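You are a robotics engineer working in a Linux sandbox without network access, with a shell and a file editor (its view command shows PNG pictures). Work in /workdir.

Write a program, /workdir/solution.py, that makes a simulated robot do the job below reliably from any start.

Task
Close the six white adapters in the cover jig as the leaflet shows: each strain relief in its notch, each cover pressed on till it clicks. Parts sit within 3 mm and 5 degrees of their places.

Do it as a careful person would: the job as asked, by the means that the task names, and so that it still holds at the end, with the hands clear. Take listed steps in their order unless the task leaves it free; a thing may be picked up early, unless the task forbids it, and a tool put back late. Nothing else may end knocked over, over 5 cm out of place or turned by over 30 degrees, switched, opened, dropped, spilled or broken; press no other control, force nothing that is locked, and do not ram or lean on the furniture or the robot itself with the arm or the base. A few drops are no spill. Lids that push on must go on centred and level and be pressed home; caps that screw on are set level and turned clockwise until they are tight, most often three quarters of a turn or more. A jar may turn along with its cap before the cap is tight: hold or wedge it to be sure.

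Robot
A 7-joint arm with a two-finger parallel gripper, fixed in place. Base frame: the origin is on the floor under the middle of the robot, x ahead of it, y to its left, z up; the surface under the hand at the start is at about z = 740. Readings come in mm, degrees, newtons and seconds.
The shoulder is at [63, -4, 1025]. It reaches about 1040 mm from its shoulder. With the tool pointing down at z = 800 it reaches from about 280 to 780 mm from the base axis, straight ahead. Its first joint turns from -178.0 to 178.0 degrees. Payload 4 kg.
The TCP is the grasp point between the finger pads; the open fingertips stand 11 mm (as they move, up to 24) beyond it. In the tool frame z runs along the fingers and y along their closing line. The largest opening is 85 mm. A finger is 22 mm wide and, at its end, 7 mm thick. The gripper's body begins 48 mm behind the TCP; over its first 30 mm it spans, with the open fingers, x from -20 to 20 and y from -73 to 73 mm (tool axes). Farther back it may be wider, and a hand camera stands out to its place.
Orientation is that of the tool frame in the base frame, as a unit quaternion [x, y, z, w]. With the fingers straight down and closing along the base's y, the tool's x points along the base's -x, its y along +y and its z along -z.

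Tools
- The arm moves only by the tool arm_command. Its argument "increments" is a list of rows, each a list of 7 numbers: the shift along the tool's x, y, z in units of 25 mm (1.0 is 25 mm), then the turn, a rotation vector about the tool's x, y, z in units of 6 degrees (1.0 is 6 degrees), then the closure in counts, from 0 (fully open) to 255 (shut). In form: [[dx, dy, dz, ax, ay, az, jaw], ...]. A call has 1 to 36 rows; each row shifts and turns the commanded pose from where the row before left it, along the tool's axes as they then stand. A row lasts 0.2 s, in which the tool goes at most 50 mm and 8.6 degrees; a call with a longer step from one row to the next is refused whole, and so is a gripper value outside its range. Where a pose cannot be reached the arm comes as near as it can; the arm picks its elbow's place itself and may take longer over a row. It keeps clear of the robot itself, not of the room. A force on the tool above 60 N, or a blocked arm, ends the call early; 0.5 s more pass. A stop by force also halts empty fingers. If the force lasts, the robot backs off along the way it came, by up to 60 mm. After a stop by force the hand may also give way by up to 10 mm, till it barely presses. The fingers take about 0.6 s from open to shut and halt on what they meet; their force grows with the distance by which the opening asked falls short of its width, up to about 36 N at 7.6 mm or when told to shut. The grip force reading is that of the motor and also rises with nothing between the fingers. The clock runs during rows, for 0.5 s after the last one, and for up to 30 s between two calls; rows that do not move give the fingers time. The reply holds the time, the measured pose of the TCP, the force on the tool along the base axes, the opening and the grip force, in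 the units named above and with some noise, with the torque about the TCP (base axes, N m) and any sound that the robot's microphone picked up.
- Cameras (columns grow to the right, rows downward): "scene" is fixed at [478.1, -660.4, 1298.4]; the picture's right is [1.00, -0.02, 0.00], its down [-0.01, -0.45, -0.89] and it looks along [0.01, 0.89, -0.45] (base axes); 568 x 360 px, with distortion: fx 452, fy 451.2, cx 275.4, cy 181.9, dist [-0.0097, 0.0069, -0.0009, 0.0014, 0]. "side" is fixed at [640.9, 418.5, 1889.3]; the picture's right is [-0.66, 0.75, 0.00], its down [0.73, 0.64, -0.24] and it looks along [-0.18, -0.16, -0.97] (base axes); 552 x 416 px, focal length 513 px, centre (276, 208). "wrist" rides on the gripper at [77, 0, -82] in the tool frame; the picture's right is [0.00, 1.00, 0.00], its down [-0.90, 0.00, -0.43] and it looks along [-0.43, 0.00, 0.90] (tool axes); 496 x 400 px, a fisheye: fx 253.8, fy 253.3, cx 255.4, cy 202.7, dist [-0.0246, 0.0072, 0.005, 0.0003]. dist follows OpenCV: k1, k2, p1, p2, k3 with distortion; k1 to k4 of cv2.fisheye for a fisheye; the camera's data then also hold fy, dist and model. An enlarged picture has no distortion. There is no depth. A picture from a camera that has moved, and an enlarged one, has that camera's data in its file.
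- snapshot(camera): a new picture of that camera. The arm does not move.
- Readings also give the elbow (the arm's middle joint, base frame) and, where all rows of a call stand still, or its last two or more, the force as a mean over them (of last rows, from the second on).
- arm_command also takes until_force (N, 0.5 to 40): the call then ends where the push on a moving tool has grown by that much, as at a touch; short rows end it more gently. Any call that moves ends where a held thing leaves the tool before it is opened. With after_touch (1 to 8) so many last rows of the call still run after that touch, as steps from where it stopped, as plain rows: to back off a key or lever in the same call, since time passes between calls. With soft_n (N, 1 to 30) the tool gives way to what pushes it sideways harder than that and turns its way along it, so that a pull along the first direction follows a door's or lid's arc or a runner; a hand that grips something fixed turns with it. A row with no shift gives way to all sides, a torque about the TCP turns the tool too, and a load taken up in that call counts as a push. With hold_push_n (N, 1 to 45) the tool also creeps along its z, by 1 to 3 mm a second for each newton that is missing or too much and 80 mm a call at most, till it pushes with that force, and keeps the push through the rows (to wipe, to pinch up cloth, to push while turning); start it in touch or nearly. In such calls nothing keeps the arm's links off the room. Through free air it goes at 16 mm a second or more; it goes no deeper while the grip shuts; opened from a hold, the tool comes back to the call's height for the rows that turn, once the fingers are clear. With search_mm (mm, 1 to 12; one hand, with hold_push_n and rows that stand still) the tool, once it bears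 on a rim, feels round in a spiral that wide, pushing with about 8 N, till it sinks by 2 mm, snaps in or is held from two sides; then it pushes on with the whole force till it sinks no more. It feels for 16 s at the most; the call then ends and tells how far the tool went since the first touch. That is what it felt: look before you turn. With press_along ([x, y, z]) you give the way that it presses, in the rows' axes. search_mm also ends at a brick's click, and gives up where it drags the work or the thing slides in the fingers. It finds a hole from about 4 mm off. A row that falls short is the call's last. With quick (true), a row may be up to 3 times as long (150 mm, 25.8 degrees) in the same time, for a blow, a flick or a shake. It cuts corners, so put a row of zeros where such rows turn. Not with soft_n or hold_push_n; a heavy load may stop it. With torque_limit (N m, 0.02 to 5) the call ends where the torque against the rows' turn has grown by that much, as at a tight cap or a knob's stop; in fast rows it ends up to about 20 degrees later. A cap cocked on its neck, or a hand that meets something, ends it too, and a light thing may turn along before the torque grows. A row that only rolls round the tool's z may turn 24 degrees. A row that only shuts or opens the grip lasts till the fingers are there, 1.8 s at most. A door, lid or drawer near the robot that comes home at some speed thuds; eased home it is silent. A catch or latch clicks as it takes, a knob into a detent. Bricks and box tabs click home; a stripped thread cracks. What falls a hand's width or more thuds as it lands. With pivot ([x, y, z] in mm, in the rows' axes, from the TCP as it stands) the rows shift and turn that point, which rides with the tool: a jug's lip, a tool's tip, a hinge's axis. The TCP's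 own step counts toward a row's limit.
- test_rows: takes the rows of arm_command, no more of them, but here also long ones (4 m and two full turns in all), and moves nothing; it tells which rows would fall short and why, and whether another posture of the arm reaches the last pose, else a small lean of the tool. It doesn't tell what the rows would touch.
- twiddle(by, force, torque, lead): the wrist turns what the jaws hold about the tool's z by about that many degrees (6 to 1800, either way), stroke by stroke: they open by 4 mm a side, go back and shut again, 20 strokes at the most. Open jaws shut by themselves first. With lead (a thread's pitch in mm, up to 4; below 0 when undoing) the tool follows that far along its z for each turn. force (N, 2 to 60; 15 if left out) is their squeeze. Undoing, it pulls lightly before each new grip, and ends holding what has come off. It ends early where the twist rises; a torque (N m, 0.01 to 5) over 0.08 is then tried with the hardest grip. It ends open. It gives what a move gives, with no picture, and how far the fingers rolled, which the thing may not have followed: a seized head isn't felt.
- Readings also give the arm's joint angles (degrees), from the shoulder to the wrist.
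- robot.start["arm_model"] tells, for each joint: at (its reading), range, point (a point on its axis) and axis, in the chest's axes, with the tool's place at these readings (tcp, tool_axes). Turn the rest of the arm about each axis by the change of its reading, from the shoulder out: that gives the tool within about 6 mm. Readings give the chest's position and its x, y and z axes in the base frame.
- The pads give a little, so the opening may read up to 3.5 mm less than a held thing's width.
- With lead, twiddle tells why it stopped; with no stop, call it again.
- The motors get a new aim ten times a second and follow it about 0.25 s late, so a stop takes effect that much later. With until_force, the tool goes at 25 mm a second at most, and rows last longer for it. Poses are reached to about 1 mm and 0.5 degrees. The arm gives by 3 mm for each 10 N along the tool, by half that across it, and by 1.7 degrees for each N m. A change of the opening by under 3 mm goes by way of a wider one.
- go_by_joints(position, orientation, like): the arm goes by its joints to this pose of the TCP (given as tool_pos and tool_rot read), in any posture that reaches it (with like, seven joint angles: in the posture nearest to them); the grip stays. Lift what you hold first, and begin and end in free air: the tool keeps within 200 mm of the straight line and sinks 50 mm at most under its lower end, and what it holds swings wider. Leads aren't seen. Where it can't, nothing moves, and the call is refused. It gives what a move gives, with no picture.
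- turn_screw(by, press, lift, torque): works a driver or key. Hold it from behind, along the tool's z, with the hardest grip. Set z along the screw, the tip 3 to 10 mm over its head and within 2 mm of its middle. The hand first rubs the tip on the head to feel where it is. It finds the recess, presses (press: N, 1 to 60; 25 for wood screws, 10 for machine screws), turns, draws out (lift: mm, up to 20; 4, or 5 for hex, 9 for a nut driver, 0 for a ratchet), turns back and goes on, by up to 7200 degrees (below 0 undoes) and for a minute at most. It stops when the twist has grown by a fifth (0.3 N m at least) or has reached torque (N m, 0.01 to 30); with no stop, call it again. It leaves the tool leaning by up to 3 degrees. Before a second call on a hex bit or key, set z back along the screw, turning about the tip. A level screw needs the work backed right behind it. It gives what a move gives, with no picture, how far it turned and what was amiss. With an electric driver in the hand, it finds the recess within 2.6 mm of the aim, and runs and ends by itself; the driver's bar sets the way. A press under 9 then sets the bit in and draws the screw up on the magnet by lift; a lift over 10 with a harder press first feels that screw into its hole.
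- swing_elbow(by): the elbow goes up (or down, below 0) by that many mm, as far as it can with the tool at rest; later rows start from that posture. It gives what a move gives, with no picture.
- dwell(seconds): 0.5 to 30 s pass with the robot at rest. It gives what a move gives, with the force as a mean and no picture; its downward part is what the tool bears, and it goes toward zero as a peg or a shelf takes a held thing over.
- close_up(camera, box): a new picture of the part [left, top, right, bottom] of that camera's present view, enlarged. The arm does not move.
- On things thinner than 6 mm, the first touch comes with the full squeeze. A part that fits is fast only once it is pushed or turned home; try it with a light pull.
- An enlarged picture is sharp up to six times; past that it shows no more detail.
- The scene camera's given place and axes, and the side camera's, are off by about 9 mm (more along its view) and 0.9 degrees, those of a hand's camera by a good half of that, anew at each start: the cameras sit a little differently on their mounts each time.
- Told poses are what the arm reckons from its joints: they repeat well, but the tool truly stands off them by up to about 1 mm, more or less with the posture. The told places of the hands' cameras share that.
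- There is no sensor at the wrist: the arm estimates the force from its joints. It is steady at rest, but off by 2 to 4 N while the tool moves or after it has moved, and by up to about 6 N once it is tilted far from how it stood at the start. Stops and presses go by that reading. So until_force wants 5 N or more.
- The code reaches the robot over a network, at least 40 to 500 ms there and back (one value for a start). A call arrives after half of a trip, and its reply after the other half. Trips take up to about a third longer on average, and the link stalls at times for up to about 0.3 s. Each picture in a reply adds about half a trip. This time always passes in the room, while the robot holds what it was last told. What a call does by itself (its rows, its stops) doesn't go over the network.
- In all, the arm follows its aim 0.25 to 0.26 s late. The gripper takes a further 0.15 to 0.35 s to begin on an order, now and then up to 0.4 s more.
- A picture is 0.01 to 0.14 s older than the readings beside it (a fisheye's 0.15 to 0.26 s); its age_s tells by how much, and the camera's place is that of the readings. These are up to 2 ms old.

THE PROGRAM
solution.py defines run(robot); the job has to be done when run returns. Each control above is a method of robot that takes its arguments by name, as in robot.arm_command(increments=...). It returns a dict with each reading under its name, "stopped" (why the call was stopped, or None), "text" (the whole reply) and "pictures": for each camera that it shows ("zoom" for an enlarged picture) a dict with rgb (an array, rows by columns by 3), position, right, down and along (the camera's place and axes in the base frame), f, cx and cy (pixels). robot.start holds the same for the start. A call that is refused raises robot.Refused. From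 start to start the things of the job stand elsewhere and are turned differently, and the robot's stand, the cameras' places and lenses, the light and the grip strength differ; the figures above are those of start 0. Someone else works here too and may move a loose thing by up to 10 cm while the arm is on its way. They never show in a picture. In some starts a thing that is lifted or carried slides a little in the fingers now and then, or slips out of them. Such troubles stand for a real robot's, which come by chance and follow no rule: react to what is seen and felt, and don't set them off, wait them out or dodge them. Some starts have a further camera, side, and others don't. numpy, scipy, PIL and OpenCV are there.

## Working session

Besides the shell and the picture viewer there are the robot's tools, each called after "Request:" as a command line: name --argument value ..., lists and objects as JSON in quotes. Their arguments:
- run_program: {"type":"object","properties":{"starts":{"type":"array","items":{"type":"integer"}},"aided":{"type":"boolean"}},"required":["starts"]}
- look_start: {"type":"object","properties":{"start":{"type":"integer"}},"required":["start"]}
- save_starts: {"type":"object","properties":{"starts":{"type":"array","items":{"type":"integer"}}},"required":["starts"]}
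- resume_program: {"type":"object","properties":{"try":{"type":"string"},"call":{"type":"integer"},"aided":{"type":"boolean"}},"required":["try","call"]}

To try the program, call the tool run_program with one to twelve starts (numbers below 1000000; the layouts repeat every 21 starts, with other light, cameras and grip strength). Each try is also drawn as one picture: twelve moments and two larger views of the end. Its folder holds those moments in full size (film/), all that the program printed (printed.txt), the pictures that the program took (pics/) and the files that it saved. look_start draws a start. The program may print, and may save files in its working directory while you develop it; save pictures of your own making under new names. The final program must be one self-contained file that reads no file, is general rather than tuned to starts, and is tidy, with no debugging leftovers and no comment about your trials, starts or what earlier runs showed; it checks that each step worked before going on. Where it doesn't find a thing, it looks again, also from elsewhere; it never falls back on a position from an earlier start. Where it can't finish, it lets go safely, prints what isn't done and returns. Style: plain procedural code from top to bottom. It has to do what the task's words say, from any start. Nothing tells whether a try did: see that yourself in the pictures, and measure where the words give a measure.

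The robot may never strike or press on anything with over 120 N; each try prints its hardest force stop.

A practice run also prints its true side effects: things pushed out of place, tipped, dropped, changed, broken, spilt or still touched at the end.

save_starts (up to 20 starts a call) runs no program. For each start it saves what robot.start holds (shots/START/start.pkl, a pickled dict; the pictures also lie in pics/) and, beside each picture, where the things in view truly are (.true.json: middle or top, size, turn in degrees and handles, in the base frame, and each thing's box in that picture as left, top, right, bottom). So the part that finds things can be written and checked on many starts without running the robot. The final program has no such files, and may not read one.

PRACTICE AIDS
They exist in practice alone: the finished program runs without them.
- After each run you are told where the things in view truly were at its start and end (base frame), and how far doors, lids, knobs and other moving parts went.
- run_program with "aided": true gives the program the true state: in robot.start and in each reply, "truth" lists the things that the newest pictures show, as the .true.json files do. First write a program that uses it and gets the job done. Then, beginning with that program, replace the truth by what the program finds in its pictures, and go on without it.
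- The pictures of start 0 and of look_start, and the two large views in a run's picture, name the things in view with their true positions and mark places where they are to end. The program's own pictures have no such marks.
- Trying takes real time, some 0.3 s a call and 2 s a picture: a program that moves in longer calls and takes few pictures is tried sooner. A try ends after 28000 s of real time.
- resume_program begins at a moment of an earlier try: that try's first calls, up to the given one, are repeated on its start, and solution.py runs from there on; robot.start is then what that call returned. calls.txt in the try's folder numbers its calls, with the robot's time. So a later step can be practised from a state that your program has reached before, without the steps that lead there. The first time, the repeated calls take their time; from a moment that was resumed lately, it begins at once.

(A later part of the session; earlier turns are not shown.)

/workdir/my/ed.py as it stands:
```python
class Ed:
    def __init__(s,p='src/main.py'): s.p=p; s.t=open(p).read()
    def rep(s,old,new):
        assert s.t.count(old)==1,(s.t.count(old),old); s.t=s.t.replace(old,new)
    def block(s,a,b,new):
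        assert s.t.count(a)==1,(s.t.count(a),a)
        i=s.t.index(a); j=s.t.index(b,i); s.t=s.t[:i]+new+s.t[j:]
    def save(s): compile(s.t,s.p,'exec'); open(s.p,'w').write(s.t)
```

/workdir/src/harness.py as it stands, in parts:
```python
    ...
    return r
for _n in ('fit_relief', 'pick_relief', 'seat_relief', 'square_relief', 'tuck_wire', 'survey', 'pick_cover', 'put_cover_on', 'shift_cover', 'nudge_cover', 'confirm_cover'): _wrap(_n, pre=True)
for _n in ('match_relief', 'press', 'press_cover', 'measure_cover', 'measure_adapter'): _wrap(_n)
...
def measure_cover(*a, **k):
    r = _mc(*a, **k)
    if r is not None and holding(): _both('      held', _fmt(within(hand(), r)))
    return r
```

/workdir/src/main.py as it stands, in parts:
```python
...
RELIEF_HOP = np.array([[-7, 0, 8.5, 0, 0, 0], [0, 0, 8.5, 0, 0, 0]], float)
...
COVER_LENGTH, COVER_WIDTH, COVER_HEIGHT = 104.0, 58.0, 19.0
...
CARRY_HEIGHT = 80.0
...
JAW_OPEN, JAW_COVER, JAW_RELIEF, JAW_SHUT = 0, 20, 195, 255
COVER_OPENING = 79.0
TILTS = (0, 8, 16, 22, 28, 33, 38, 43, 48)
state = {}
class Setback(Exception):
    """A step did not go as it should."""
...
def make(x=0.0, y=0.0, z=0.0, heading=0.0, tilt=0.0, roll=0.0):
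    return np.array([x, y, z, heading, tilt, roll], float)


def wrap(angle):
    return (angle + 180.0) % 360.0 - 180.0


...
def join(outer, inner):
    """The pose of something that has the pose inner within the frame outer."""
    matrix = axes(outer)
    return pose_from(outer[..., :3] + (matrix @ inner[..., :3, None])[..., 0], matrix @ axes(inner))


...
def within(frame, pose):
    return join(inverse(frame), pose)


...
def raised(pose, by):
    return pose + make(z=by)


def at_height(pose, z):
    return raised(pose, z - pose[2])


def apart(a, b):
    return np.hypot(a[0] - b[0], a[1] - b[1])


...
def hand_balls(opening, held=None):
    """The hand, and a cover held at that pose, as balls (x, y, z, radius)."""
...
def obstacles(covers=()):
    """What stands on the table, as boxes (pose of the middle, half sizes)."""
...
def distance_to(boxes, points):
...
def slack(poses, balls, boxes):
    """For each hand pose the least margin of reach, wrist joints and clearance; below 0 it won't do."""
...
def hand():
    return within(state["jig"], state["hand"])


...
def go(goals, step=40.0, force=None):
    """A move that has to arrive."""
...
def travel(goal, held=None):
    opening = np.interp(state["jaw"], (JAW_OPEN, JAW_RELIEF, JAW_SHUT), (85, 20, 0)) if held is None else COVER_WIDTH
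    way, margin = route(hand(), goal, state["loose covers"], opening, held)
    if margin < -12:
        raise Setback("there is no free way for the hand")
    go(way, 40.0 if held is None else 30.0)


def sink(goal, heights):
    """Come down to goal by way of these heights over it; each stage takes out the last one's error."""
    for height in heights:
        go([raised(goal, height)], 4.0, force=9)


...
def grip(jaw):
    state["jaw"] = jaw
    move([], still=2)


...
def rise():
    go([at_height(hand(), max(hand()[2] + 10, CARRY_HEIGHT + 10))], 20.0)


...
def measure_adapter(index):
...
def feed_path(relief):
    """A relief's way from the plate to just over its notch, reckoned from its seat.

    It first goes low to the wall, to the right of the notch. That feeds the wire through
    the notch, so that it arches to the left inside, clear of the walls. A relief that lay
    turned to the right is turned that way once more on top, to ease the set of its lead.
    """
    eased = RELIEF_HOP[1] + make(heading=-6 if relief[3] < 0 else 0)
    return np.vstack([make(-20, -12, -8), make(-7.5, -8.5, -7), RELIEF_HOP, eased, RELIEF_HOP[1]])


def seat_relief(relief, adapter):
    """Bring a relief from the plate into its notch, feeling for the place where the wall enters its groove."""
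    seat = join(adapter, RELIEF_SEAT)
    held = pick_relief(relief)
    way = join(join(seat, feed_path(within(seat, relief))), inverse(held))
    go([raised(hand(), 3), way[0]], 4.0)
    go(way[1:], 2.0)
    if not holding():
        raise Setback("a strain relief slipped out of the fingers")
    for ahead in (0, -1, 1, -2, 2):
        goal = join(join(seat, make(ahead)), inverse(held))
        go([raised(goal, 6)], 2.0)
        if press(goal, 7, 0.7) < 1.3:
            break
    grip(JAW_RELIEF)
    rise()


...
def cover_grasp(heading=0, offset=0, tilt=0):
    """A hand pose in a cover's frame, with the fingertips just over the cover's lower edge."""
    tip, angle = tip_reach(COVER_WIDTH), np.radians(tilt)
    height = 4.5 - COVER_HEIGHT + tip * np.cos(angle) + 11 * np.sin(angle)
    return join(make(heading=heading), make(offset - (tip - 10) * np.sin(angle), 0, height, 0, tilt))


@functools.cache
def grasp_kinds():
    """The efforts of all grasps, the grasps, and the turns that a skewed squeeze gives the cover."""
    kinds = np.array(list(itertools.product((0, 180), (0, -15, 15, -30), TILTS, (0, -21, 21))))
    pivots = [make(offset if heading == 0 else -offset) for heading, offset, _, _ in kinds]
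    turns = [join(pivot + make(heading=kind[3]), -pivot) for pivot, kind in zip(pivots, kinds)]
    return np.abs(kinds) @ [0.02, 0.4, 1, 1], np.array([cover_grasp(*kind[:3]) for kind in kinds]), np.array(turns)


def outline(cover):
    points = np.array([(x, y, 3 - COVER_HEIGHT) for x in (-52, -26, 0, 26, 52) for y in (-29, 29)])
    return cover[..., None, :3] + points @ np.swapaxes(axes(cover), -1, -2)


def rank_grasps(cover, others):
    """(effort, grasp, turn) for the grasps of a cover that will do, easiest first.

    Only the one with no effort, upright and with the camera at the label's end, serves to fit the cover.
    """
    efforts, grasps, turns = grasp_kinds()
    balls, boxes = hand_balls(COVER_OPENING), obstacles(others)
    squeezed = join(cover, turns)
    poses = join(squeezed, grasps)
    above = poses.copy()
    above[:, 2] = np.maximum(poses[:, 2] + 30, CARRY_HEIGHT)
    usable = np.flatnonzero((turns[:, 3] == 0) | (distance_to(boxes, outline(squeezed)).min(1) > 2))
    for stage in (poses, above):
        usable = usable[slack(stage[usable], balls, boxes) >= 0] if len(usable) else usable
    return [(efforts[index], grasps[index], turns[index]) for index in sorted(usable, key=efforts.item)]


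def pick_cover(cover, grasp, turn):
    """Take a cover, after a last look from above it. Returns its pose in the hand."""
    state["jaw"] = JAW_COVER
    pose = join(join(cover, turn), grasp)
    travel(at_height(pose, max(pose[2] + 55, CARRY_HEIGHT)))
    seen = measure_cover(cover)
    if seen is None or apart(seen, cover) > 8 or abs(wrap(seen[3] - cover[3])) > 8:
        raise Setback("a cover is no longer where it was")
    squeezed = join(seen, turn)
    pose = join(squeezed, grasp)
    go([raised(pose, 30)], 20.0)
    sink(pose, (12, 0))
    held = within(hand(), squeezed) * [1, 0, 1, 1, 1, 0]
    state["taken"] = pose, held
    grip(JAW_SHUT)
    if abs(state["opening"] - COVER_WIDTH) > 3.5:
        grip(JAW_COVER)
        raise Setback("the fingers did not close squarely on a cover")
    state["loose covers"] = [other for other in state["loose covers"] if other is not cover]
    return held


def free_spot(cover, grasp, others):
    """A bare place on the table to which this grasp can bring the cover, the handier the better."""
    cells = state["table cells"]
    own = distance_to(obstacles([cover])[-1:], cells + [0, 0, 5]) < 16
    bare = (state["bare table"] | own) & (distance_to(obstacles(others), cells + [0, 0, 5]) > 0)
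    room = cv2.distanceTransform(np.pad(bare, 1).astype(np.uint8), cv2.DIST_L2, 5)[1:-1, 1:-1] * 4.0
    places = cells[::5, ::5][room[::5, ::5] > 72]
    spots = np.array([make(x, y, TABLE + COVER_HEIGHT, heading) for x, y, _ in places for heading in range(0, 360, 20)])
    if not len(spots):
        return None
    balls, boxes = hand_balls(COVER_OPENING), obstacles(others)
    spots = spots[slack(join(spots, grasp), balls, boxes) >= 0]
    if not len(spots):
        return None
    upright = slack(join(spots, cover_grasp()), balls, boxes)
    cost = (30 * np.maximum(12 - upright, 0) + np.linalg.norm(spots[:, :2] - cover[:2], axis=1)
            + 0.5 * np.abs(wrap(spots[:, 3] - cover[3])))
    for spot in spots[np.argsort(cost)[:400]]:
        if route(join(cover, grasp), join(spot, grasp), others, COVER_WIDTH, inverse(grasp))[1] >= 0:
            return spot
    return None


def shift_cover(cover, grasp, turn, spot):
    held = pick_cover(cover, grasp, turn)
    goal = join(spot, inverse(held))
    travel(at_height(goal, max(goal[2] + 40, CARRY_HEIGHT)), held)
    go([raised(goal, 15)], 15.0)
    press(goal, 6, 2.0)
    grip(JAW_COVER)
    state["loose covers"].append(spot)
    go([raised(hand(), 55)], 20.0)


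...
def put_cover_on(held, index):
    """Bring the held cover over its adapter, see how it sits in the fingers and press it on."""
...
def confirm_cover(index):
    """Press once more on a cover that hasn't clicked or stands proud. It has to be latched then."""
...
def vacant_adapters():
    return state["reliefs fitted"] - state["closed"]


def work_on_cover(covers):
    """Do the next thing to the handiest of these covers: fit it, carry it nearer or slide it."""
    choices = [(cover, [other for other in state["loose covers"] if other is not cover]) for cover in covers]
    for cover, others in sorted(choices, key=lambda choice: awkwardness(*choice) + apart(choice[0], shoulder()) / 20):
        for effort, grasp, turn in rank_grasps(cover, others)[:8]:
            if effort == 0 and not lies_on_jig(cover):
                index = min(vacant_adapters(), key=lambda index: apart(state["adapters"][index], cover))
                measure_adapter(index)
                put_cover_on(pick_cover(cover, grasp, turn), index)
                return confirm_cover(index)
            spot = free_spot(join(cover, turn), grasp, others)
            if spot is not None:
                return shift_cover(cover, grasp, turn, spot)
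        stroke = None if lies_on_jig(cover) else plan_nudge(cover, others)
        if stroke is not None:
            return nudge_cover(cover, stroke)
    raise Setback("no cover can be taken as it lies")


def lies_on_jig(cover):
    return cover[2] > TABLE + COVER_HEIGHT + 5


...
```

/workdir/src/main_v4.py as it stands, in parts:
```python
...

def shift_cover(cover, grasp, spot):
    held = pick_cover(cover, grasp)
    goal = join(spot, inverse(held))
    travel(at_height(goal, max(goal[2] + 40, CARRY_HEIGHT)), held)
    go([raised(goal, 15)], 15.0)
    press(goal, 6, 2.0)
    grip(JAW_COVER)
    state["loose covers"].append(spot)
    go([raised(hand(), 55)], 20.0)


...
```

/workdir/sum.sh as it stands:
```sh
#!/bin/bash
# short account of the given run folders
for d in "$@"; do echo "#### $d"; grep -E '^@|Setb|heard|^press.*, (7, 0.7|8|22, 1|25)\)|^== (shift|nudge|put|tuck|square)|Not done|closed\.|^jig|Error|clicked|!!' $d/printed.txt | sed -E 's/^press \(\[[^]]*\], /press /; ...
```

```bash
cd /workdir; for s in 15 4; do echo "#### $s"; grep -n -B9 -A7 "did not get where" runs/032_start$s/moves.txt | cut -c1-230 | head -40; done; grep -h "Setback" runs/03[02]_*/printed.txt | cut -c1-90 | sort | uniq -c | sort -rn
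```

```text
#### 15
244-   192 t=301.3 move1 f=None at [-46.99 377.37 47.39 60.46 -0.02 -0.26] err [0.46 -0.19 0.44 -0.24 -0.02 -0.26] F [-1.7, -0.2, -1.6] w 78.8 j [26, 46, -18, 91, 18, 46, 8] 
245-   193 t=303.3 move1 f=9 at [-47.69 377.67 27.69 60.97 -0.12 -0.2] err [-0.24 0.11 -1.26 0.27 -0.12 -0.2] F [-1.3, -1.1, -1.3] w 78.8 j [27, 48, -18, 92, 19, 44, 8] 
246-   194 t=304.8 move1 f=9 at [-47.29 377.57 17.39 60.97 -0.08 0.31] err [0.16 0.01 0.44 0.27 -0.08 0.31] F [-0.5, -0.7, -0.6] w 78.8 j [26, 49, -18, 92, 19, 43, 8] 
247-   195 t=306.7 move0 f=None at [-47.09 377.47 17.59 60.56 -0.08 0.31] err  F [-0.5, -0.6, 0.8] w 58.0 j [26, 49, -18, 92, 19, 43, 8] 
248-pick_cover ([-47.42 377.63 11.01 60.75 -0 0], [0 0 5.02 0 -0 0], [0 0 0 0 -0 0]) -> [-0.08 0 -5.47 -0.27 0.08 -0]
249-== put_cover_on ([-0.08 0 -5.47 -0.27 0.08 -0], 1) t=306.7 call 195
250-   !! 196 ['stopped in row 9: the held thing left the tool; the commanded pose is now the measured one']
251-   197 t=310.3 move0 f=None at [-33.18 298.72 78.99 41.99 0.08 0.21] err  F [-1.5, -1.4, -0.7] w 20.0 j [19, 39, -15, 96, 13, 46, 2] 
252-   197 t=310.3 move3 f=None at [-33.18 298.72 78.99 41.99 0.08 0.21] err [-30.26 174.25 -1.95 41.79 0.16 0.21] F [-1.5, -1.4, -0.7] w 20.0 j [19, 39, -15, 96, 13, 46, 2] STOP stopped in row 9: 
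253:Setback: the hand did not get where it should (stopped in row 9: the held thing left the tool; the commanded pose is now the measured one)
254-   198 t=311.4 move1 f=None at [-33.58 298.52 90.59 41.99 0.08 0.21] err [-0.4 -0.2 0.59 0 0 0] F [-0.7, -1.4, -1.3] w 20.0 j [19, 38, -16, 96, 12, 48, 3] 
255-== survey (0) t=311.4 call 198
256-   199 t=314.2 move3 f=None at [-130.69 0.28 215.19 -0.32 8.15 -0.11] err [-0.69 0.28 0.19 -0.32 0.15 -0.11] F [-0.4, 0.5, -0.7] w 85.3 j [-16, 4, -3, 120, -2, 48, 14] 
257-   201 t=316.8 move3 f=None at [-50.09 0.18 214.39 0.03 23.65 -0.05] err [-0.09 0.18 -0.61 0.03 -0.35 -0.05] F [-1.4, 0.1, -0.4] w 85.3 j [-17, 6, -4, 123, -10, 28, 22] 
258-measure_cover ([229.83 -132.59 11 -90 -0 0]) -> None
259-survey (0) -> ()
260-== survey (1) t=316.8 call 203
#### 4
302-measure_cover ([172.64 366.82 10.26 -33.73 -0 0]) -> [172.97 366.94 12.01 -33.61 -0 0]
303-   235 t=382.5 move1 f=None at [169.69 367.46 49.41 -12.64 21.97 0] err [0.2 -0.26 -0.32 -0.02 -0.03 0] F [-0.4, -0.8, 0.4] w 79.2 j [81, 75, 2, 25, 15, 66, -53] 
304-   236 t=384.5 move1 f=9 at [169.41 367.46 31.51 -12.64 21.97 0] err [-0.08 -0.26 -0.22 -0.02 -0.03 0] F [-1.2, -1.4, 1.5] w 79.2 j [81, 76, 3, 26, 15, 64, -53] 
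305-   237 t=386.1 move1 f=9 at [169.12 368.73 19.61 -12.64 21.97 0] err [-0.36 1.01 -0.12 -0.02 -0.03 0] F [-0.7, -0.9, 1.8] w 79.2 j [81, 76, 3, 26, 15, 64, -54] 
306-   238 t=388.0 move0 f=None at [170.68 370.01 27.01 -12.61 22.7 0.03] err  F [-1.0, -1.1, 7.5] w 61.5 j [82, 76, 3, 26, 16, 64, -54] 
307-pick_cover ([172.64 366.82 10.26 -33.73 -0 0], [-3.57 0 7.72 0 22 0], [0 0 0 21 -0 0]) -> [1 -0 -8.6 0.02 -21.97 0]
308-   !! 239 ['stopped in row 3: the held thing left the tool; the commanded pose is now the measured one']
309-   240 t=390.6 move0 f=None at [170.75 367.68 62.21 -12.76 22.63 0.2] err  F [-0.1, -0.6, 1.7] w 19.9 j [81, 74, 3, 25, 15, 67, -53] 
310-   240 t=390.6 move3 f=None at [170.75 367.68 62.21 -12.76 22.63 0.2] err [94.64 26.26 -17.79 7.27 0.66 0.19] F [-0.1, -0.6, 1.7] w 19.9 j [81, 74, 3, 25, 15, 67, -53] STOP stopped in row 3: 
311:Setback: the hand did not get where it should (stopped in row 3: the held thing left the tool; the commanded pose is now the measured one)
312-   241 t=392.1 move1 f=None at [170.96 367.61 89.41 -12.76 22.63 0.2] err [0.21 -0.07 -0.59 0 0 0] F [-0.5, -1.8, 0.4] w 19.9 j [81, 72, 3, 22, 15, 70, -52] 
313-== survey (0) t=392.1 call 241
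314-   242 t=395.9 move3 f=None at [-129.94 0.52 217.11 -0.02 7.77 -0.11] err [0.06 0.52 2.11 -0.02 -0.23 -0.11] F [-0.5, -0.3, 1.0] w 84.8 j [41, 12, -9, 110, 4, 51, -7] 
315-   244 t=398.7 move3 f=None at [-50.24 -0.02 215.21 0 23.9 0.11] err [-0.24 -0.02 0.21 0 -0.1 0.11] F [-1.2, -1.7, 1.5] w 84.8 j [42, 14, -8, 113, 8, 30, -10] 
316-measure_cover ([150.28 -219.88 51 108 -0 0]) -> None
317-survey (0) -> ()
318-== survey (1) t=398.7 call 246
     18 Setback: no cover can be taken as it lies
     11 Setback: the fingers did not close squarely on a cover
      8 Setback: adapter 4 was not found in its place
      3 Setback: the hand did not get where it should (stopped in row 6: the force on the tool cha
      2 Setback: the strain relief of adapter 5 is not in its notch
      2 Setback: the hand did not get where it should (stopped in row 7: the force on the tool cha
      2 Setback: the hand did not get where it should (stopped in row 3: the held thing left the t
      1 Setback: the hand did not get where it should (stopped in row 9: the held thing left the t
      1 Setback: the hand did not get where it should (stopped in row 5: the held thing left the t
      1 Setback: the cover of adapter 2 does not click
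      1 Setback: a cover slipped in the fingers
      1 Setback: a cover is no longer where it was
```

```bash
cd /workdir; cat my/plansim.py; cp src/main.py src/main_v5.py
```

```text
import sys; sys.path.insert(0,'my')
from plan import *
from multiprocessing import Pool
RUNS=[d for d in sorted(glob.glob('runs/028*')+glob.glob('runs/029*')) if d!='runs/028_start7']
def solve(c,rng,log):
    for n in range(7):
        m.state['hand']=join(m.state['jig'],make(-50,330*np.sign(c[1]),215,15*np.sign(c[1]),24)); op=79
        r=rank_grasps(c,[])
        if r and r[0][0]==0:
            mg=route(join(c,r[0][1]),join(make(-4,211*np.sign(c[1]),70),r[0][1]),[],58,inverse(r[0][1]))[1]
            if mg<-12: log.append(f'ROUTE{mg:.0f}'); return False
            return True
        spot=None
        for e,g,tu in r[:8]:
            spot=free_spot(join(c,tu),g,[])
            if spot is not None: break
        if spot is not None:
            log.append(('K' if tu[3] else 'S')+f'{e:.0f}'); first=join(join(c,tu),g); c=spot+make(*rng.normal(0,1,2))
        else:
            st=plan_nudge(c,[])
            if st is None: log.append(f'stuck {c[[0,1,3]]}'); return False
            log.append(f'N{st[0,3]:.0f}/{st[0,4]:.0f}/{st[0,5]:.0f}'); first=st[0]; op=0; c=m.state['dbg']+make(*rng.normal(0,3,2),0,rng.normal(0,5))
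        mg=route(make(-50,330*np.sign(c[1]),215,15*np.sign(c[1]),24),at_height(first,max(first[2]+55,74)),[],op)[1]
        if mg<-12: log.append(f'ROUTE{mg:.0f}'); return False
    log.append('long'); return False
def one(k):
    rng=np.random.default_rng(k); d=RUNS[k%len(RUNS)]; load(d)
    while True:
        c=make(rng.uniform(60,215),rng.choice([-1,1])*rng.uniform(200,480),11,rng.uniform(-180,180))
        ol=placed(c,[(x,y,-16) for x in(-52,0,52) for y in(-29,29)])
        if apart(c,shoulder())<RMAX and distance_to(obstacles(),ol).min()>GAP and distance_to(obstacles()[-1:],ol).min()<NEAR: break
    log=[]; t=time.process_time(); ok=solve(c,rng,log)
    return ok,d[9:],c[[0,1,3]],round(apart(c,shoulder())),m.state['leaflet'][1],log,round(time.process_time()-t)
RMAX=905;GAP=12;NEAR=float(sys.argv[2]) if len(sys.argv)>2 else 999
if __name__=='__main__':
    R=Pool().map(one,range(int(sys.argv[1])),1)
    for r in R:
        if not r[0]: print(*r)
    from collections import Counter
    print(sum(r[0] for r in R),len(R),Counter(''.join(x[0] for x in r[5]) for r in R if r[0]),max(r[6] for r in R))
```

```bash
cd /workdir; cat > /tmp/e1.py <<'EOF'
import sys; sys.path.insert(0,'my')
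from ed import Ed
e=Ed()
e.block('@functools.cache\ndef grasp_kinds','def outline(cover):','''@functools.cache
def grasp_kinds():
    """The efforts of all grasps, the grasps, and how far each is skewed, as a turn of the cover."""
    kinds = np.array(list(itertools.product((0, 180), (0, -15, 15, -30), TILTS, (0, -21, 21))))
    pivots = [make(offset if heading == 0 else -offset) for heading, offset, _, _ in kinds]
    skews = np.array([join(pivot + make(heading=kind[3]), -pivot) for pivot, kind in zip(pivots, kinds)])
    grasps = join(skews, np.array([cover_grasp(*kind[:3]) for kind in kinds]))
    return np.abs(kinds) @ [0.02, 0.4, 1, 1.6], grasps, skews


''')
e.block('def rank_grasps(cover, others):','def free_spot(','''def rank_grasps(cover, others):
    """(effort, grasp, whether it is skewed) for the grasps of a cover that will do, easiest first.

    Only the one with no effort, upright and with the camera at the label's end, serves to fit the cover.
    A skewed one does not hold well, and only serves to turn it.
    """
    efforts, grasps, skews = grasp_kinds()
    balls, boxes = hand_balls(COVER_OPENING), obstacles(others)
    poses, skewed = join(cover, grasps), skews[:, 3] != 0
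    above = poses.copy()
    above[:, 2] = np.maximum(poses[:, 2] + 30, CARRY_HEIGHT)
    usable = np.flatnonzero(~skewed | (distance_to(boxes, outline(join(cover, skews))).min(1) > 2))
    for stage in (poses, above):
        usable = usable[slack(stage[usable], balls, boxes) >= 0] if len(usable) else usable
    return [(efforts[index], grasps[index], skewed[index]) for index in sorted(usable, key=efforts.item)]


def reach_round(cover, grasp):
    """Put the open fingers round a cover, after a last look from above it. Returns where the cover lies."""
    state["jaw"] = JAW_COVER
    pose = join(cover, grasp)
    travel(at_height(pose, max(pose[2] + 55, CARRY_HEIGHT)))
    seen = measure_cover(cover)
    if seen is None or apart(seen, cover) > 8 or abs(wrap(seen[3] - cover[3])) > 8:
        raise Setback("a cover is no longer where it was")
    pose = join(seen, grasp)
    go([raised(pose, 30)], 20.0)
    sink(pose, (12, 0))
    if np.linalg.norm(hand()[:3] - pose[:3]) > 3.5:
        raise Setback("a finger met something on its way down to a cover")
    return seen


def pick_cover(cover, grasp):
    """Take a cover. Returns its pose in the hand."""
    seen = reach_round(cover, grasp)
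    held = within(hand(), seen) * [1, 0, 1, 1, 1, 0]
    state["taken"] = hand(), held
    grip(JAW_SHUT)
    if abs(state["opening"] - COVER_WIDTH) > 2.5:
        grip(JAW_COVER)
        raise Setback("the fingers did not close squarely on a cover")
    state["loose covers"] = [other for other in state["loose covers"] if other is not cover]
    return held


def turn_cover(cover, grasp):
    """Turn a cover a little where it lies, by shutting the fingers on it askew."""
    reach_round(cover, grasp)
    grip(JAW_SHUT)
    grip(JAW_COVER)
    rise()


''')
e.rep('''def shift_cover(cover, grasp, turn, spot):
    held = pick_cover(cover, grasp, turn)''','''def shift_cover(cover, grasp, spot):
    held = pick_cover(cover, grasp)''')
e.rep('''fit it, carry it nearer or slide it."""''','''fit it, carry it nearer, turn it or slide it."""''')
e.block('        for effort, grasp, turn in rank_grasps(cover, others)[:8]:','        stroke = None if lies_on_jig','''        for effort, grasp, skewed in rank_grasps(cover, others)[:8]:
            if skewed:
                return turn_cover(cover, grasp)
            if effort == 0 and not lies_on_jig(cover):
                index = min(vacant_adapters(), key=lambda index: apart(state["adapters"][index], cover))
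                measure_adapter(index)
                put_cover_on(pick_cover(cover, grasp), index)
                return confirm_cover(index)
            spot = free_spot(cover, grasp, others)
            if spot is not None:
                return shift_cover(cover, grasp, spot)
''')
e.block('    It first goes low to the wall, to the right','def seat_relief','''    It first goes low to the wall, to the right of the notch. That feeds the wire through
    the notch, so that it arches to the left inside, clear of the walls. On top it is
    turned to the right and back, to ease the set that its lead has taken.
    """
    aside, ease = (10, 7) if relief[3] < 0 else (12, 6)
    return np.vstack([make(-20, -aside, -8), make(-7.5, -0.7 * aside, -7), RELIEF_HOP,
                      RELIEF_HOP[1] - make(heading=ease), RELIEF_HOP[1]])


''')
e.save()
h=Ed('src/harness.py')
h.rep("'shift_cover', 'nudge_cover'","'shift_cover', 'turn_cover', 'nudge_cover'")
h.save()
p=Ed('my/plansim.py')
p.rep("for n in range(7):","for n in range(12):")
p.block("        for e,g,tu in r[:8]:","        else:\n            st=plan_nudge",'''        sk=False
        for e,g,sk in r[:8]:
            if sk: break
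            spot=free_spot(c,g,[])
            if spot is not None: break
        if sk:
            E,G,K=m.grasp_kinds(); i=int(np.argmin(np.abs(G-g).sum(1))); first=join(c,g)
            log.append(f'K{e:.0f}/{K[i,3]:.0f}'); c=join(c,K[i]*rng.uniform(.3,.42))+make(*rng.normal(0,1,2))
        elif spot is not None:
            log.append(f'S{e:.0f}'); first=join(c,g); c=spot+make(*rng.normal(0,1,2))
''')
p.save()
EOF
python3 /tmp/e1.py; sed -i 's/shift|nudge|put/shift|nudge|turn|put/' sum.sh; cat my/plan.py | head -30; nproc; time python3 my/plansim.py 200
```

```text
import sys,pickle,re,glob,numpy as np,cv2,time
sys.path.insert(0,'src'); import main as m
from main import *
np.set_printoptions(precision=1,suppress=True,linewidth=200)
def nums(s): return np.array([float(x) for x in s.split()])
def load(d):
    t=open(d+'/printed.txt').read()
    g=re.search(r'^jig \[(.*?)\] leaflet \[(.*?)\] wall (\S+)',t,re.M)
    cells=grid(320,680,4.0)+[0,0,TABLE]
    m.state.update({'jig':nums(g[1]),'leaflet':nums(g[2]),'wall':float(g[3]),'leaflet width':430,'table cells':cells,
      'adapters':[make(-4,PITCH*(2.5-i)-4) for i in range(6)],'loose covers':[]})
    x,y=cells[...,0],cells[...,1]
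    m.state['bare table']=(x>-250)&(x<272)&(np.abs(y)<540)&(np.abs(y)>80)&~((np.abs(y)<265)&(x<80))&(distance_to(obstacles()[-1:],cells+[0,0,5])>0)
    covers=[]
    for l in t.splitlines():
        if re.match(r'survey \(-?1\) ->',l):
            for s in re.findall(r'\[(.*?)\]',l):
                c=nums(s)
                covers.append(c)
    return covers
if __name__=='__main__':
  for d,c in (('runs/029_start11',make(197.8,277.5,11,8.3)),('runs/028_start19',make(170,293,11,-92))):
    load(d)
    r=rank_grasps(c,[])
    print(d,shoulder())
    for e,g in r[:6]:
        print(e,g, slack(join(c,g)[None],hand_balls(79),obstacles()), free_spot(c,g,[]) if e<100 else None)
2
200 200 Counter({'S': 122, '': 19, 'KKS': 16, 'NS': 14, 'KKKS': 12, 'KS': 10, 'NKKS': 3, 'N': 2, 'NKS': 1, 'KNS': 1}) 2
real	0m44.023s
user	1m25.178s
sys	0m1.965s
```

```bash
cd /workdir; cat src/main.py src/harness.py > solution.py; python3 -c "import ast;ast.parse(open('solution.py').read())"
```

```text
(no output)
```

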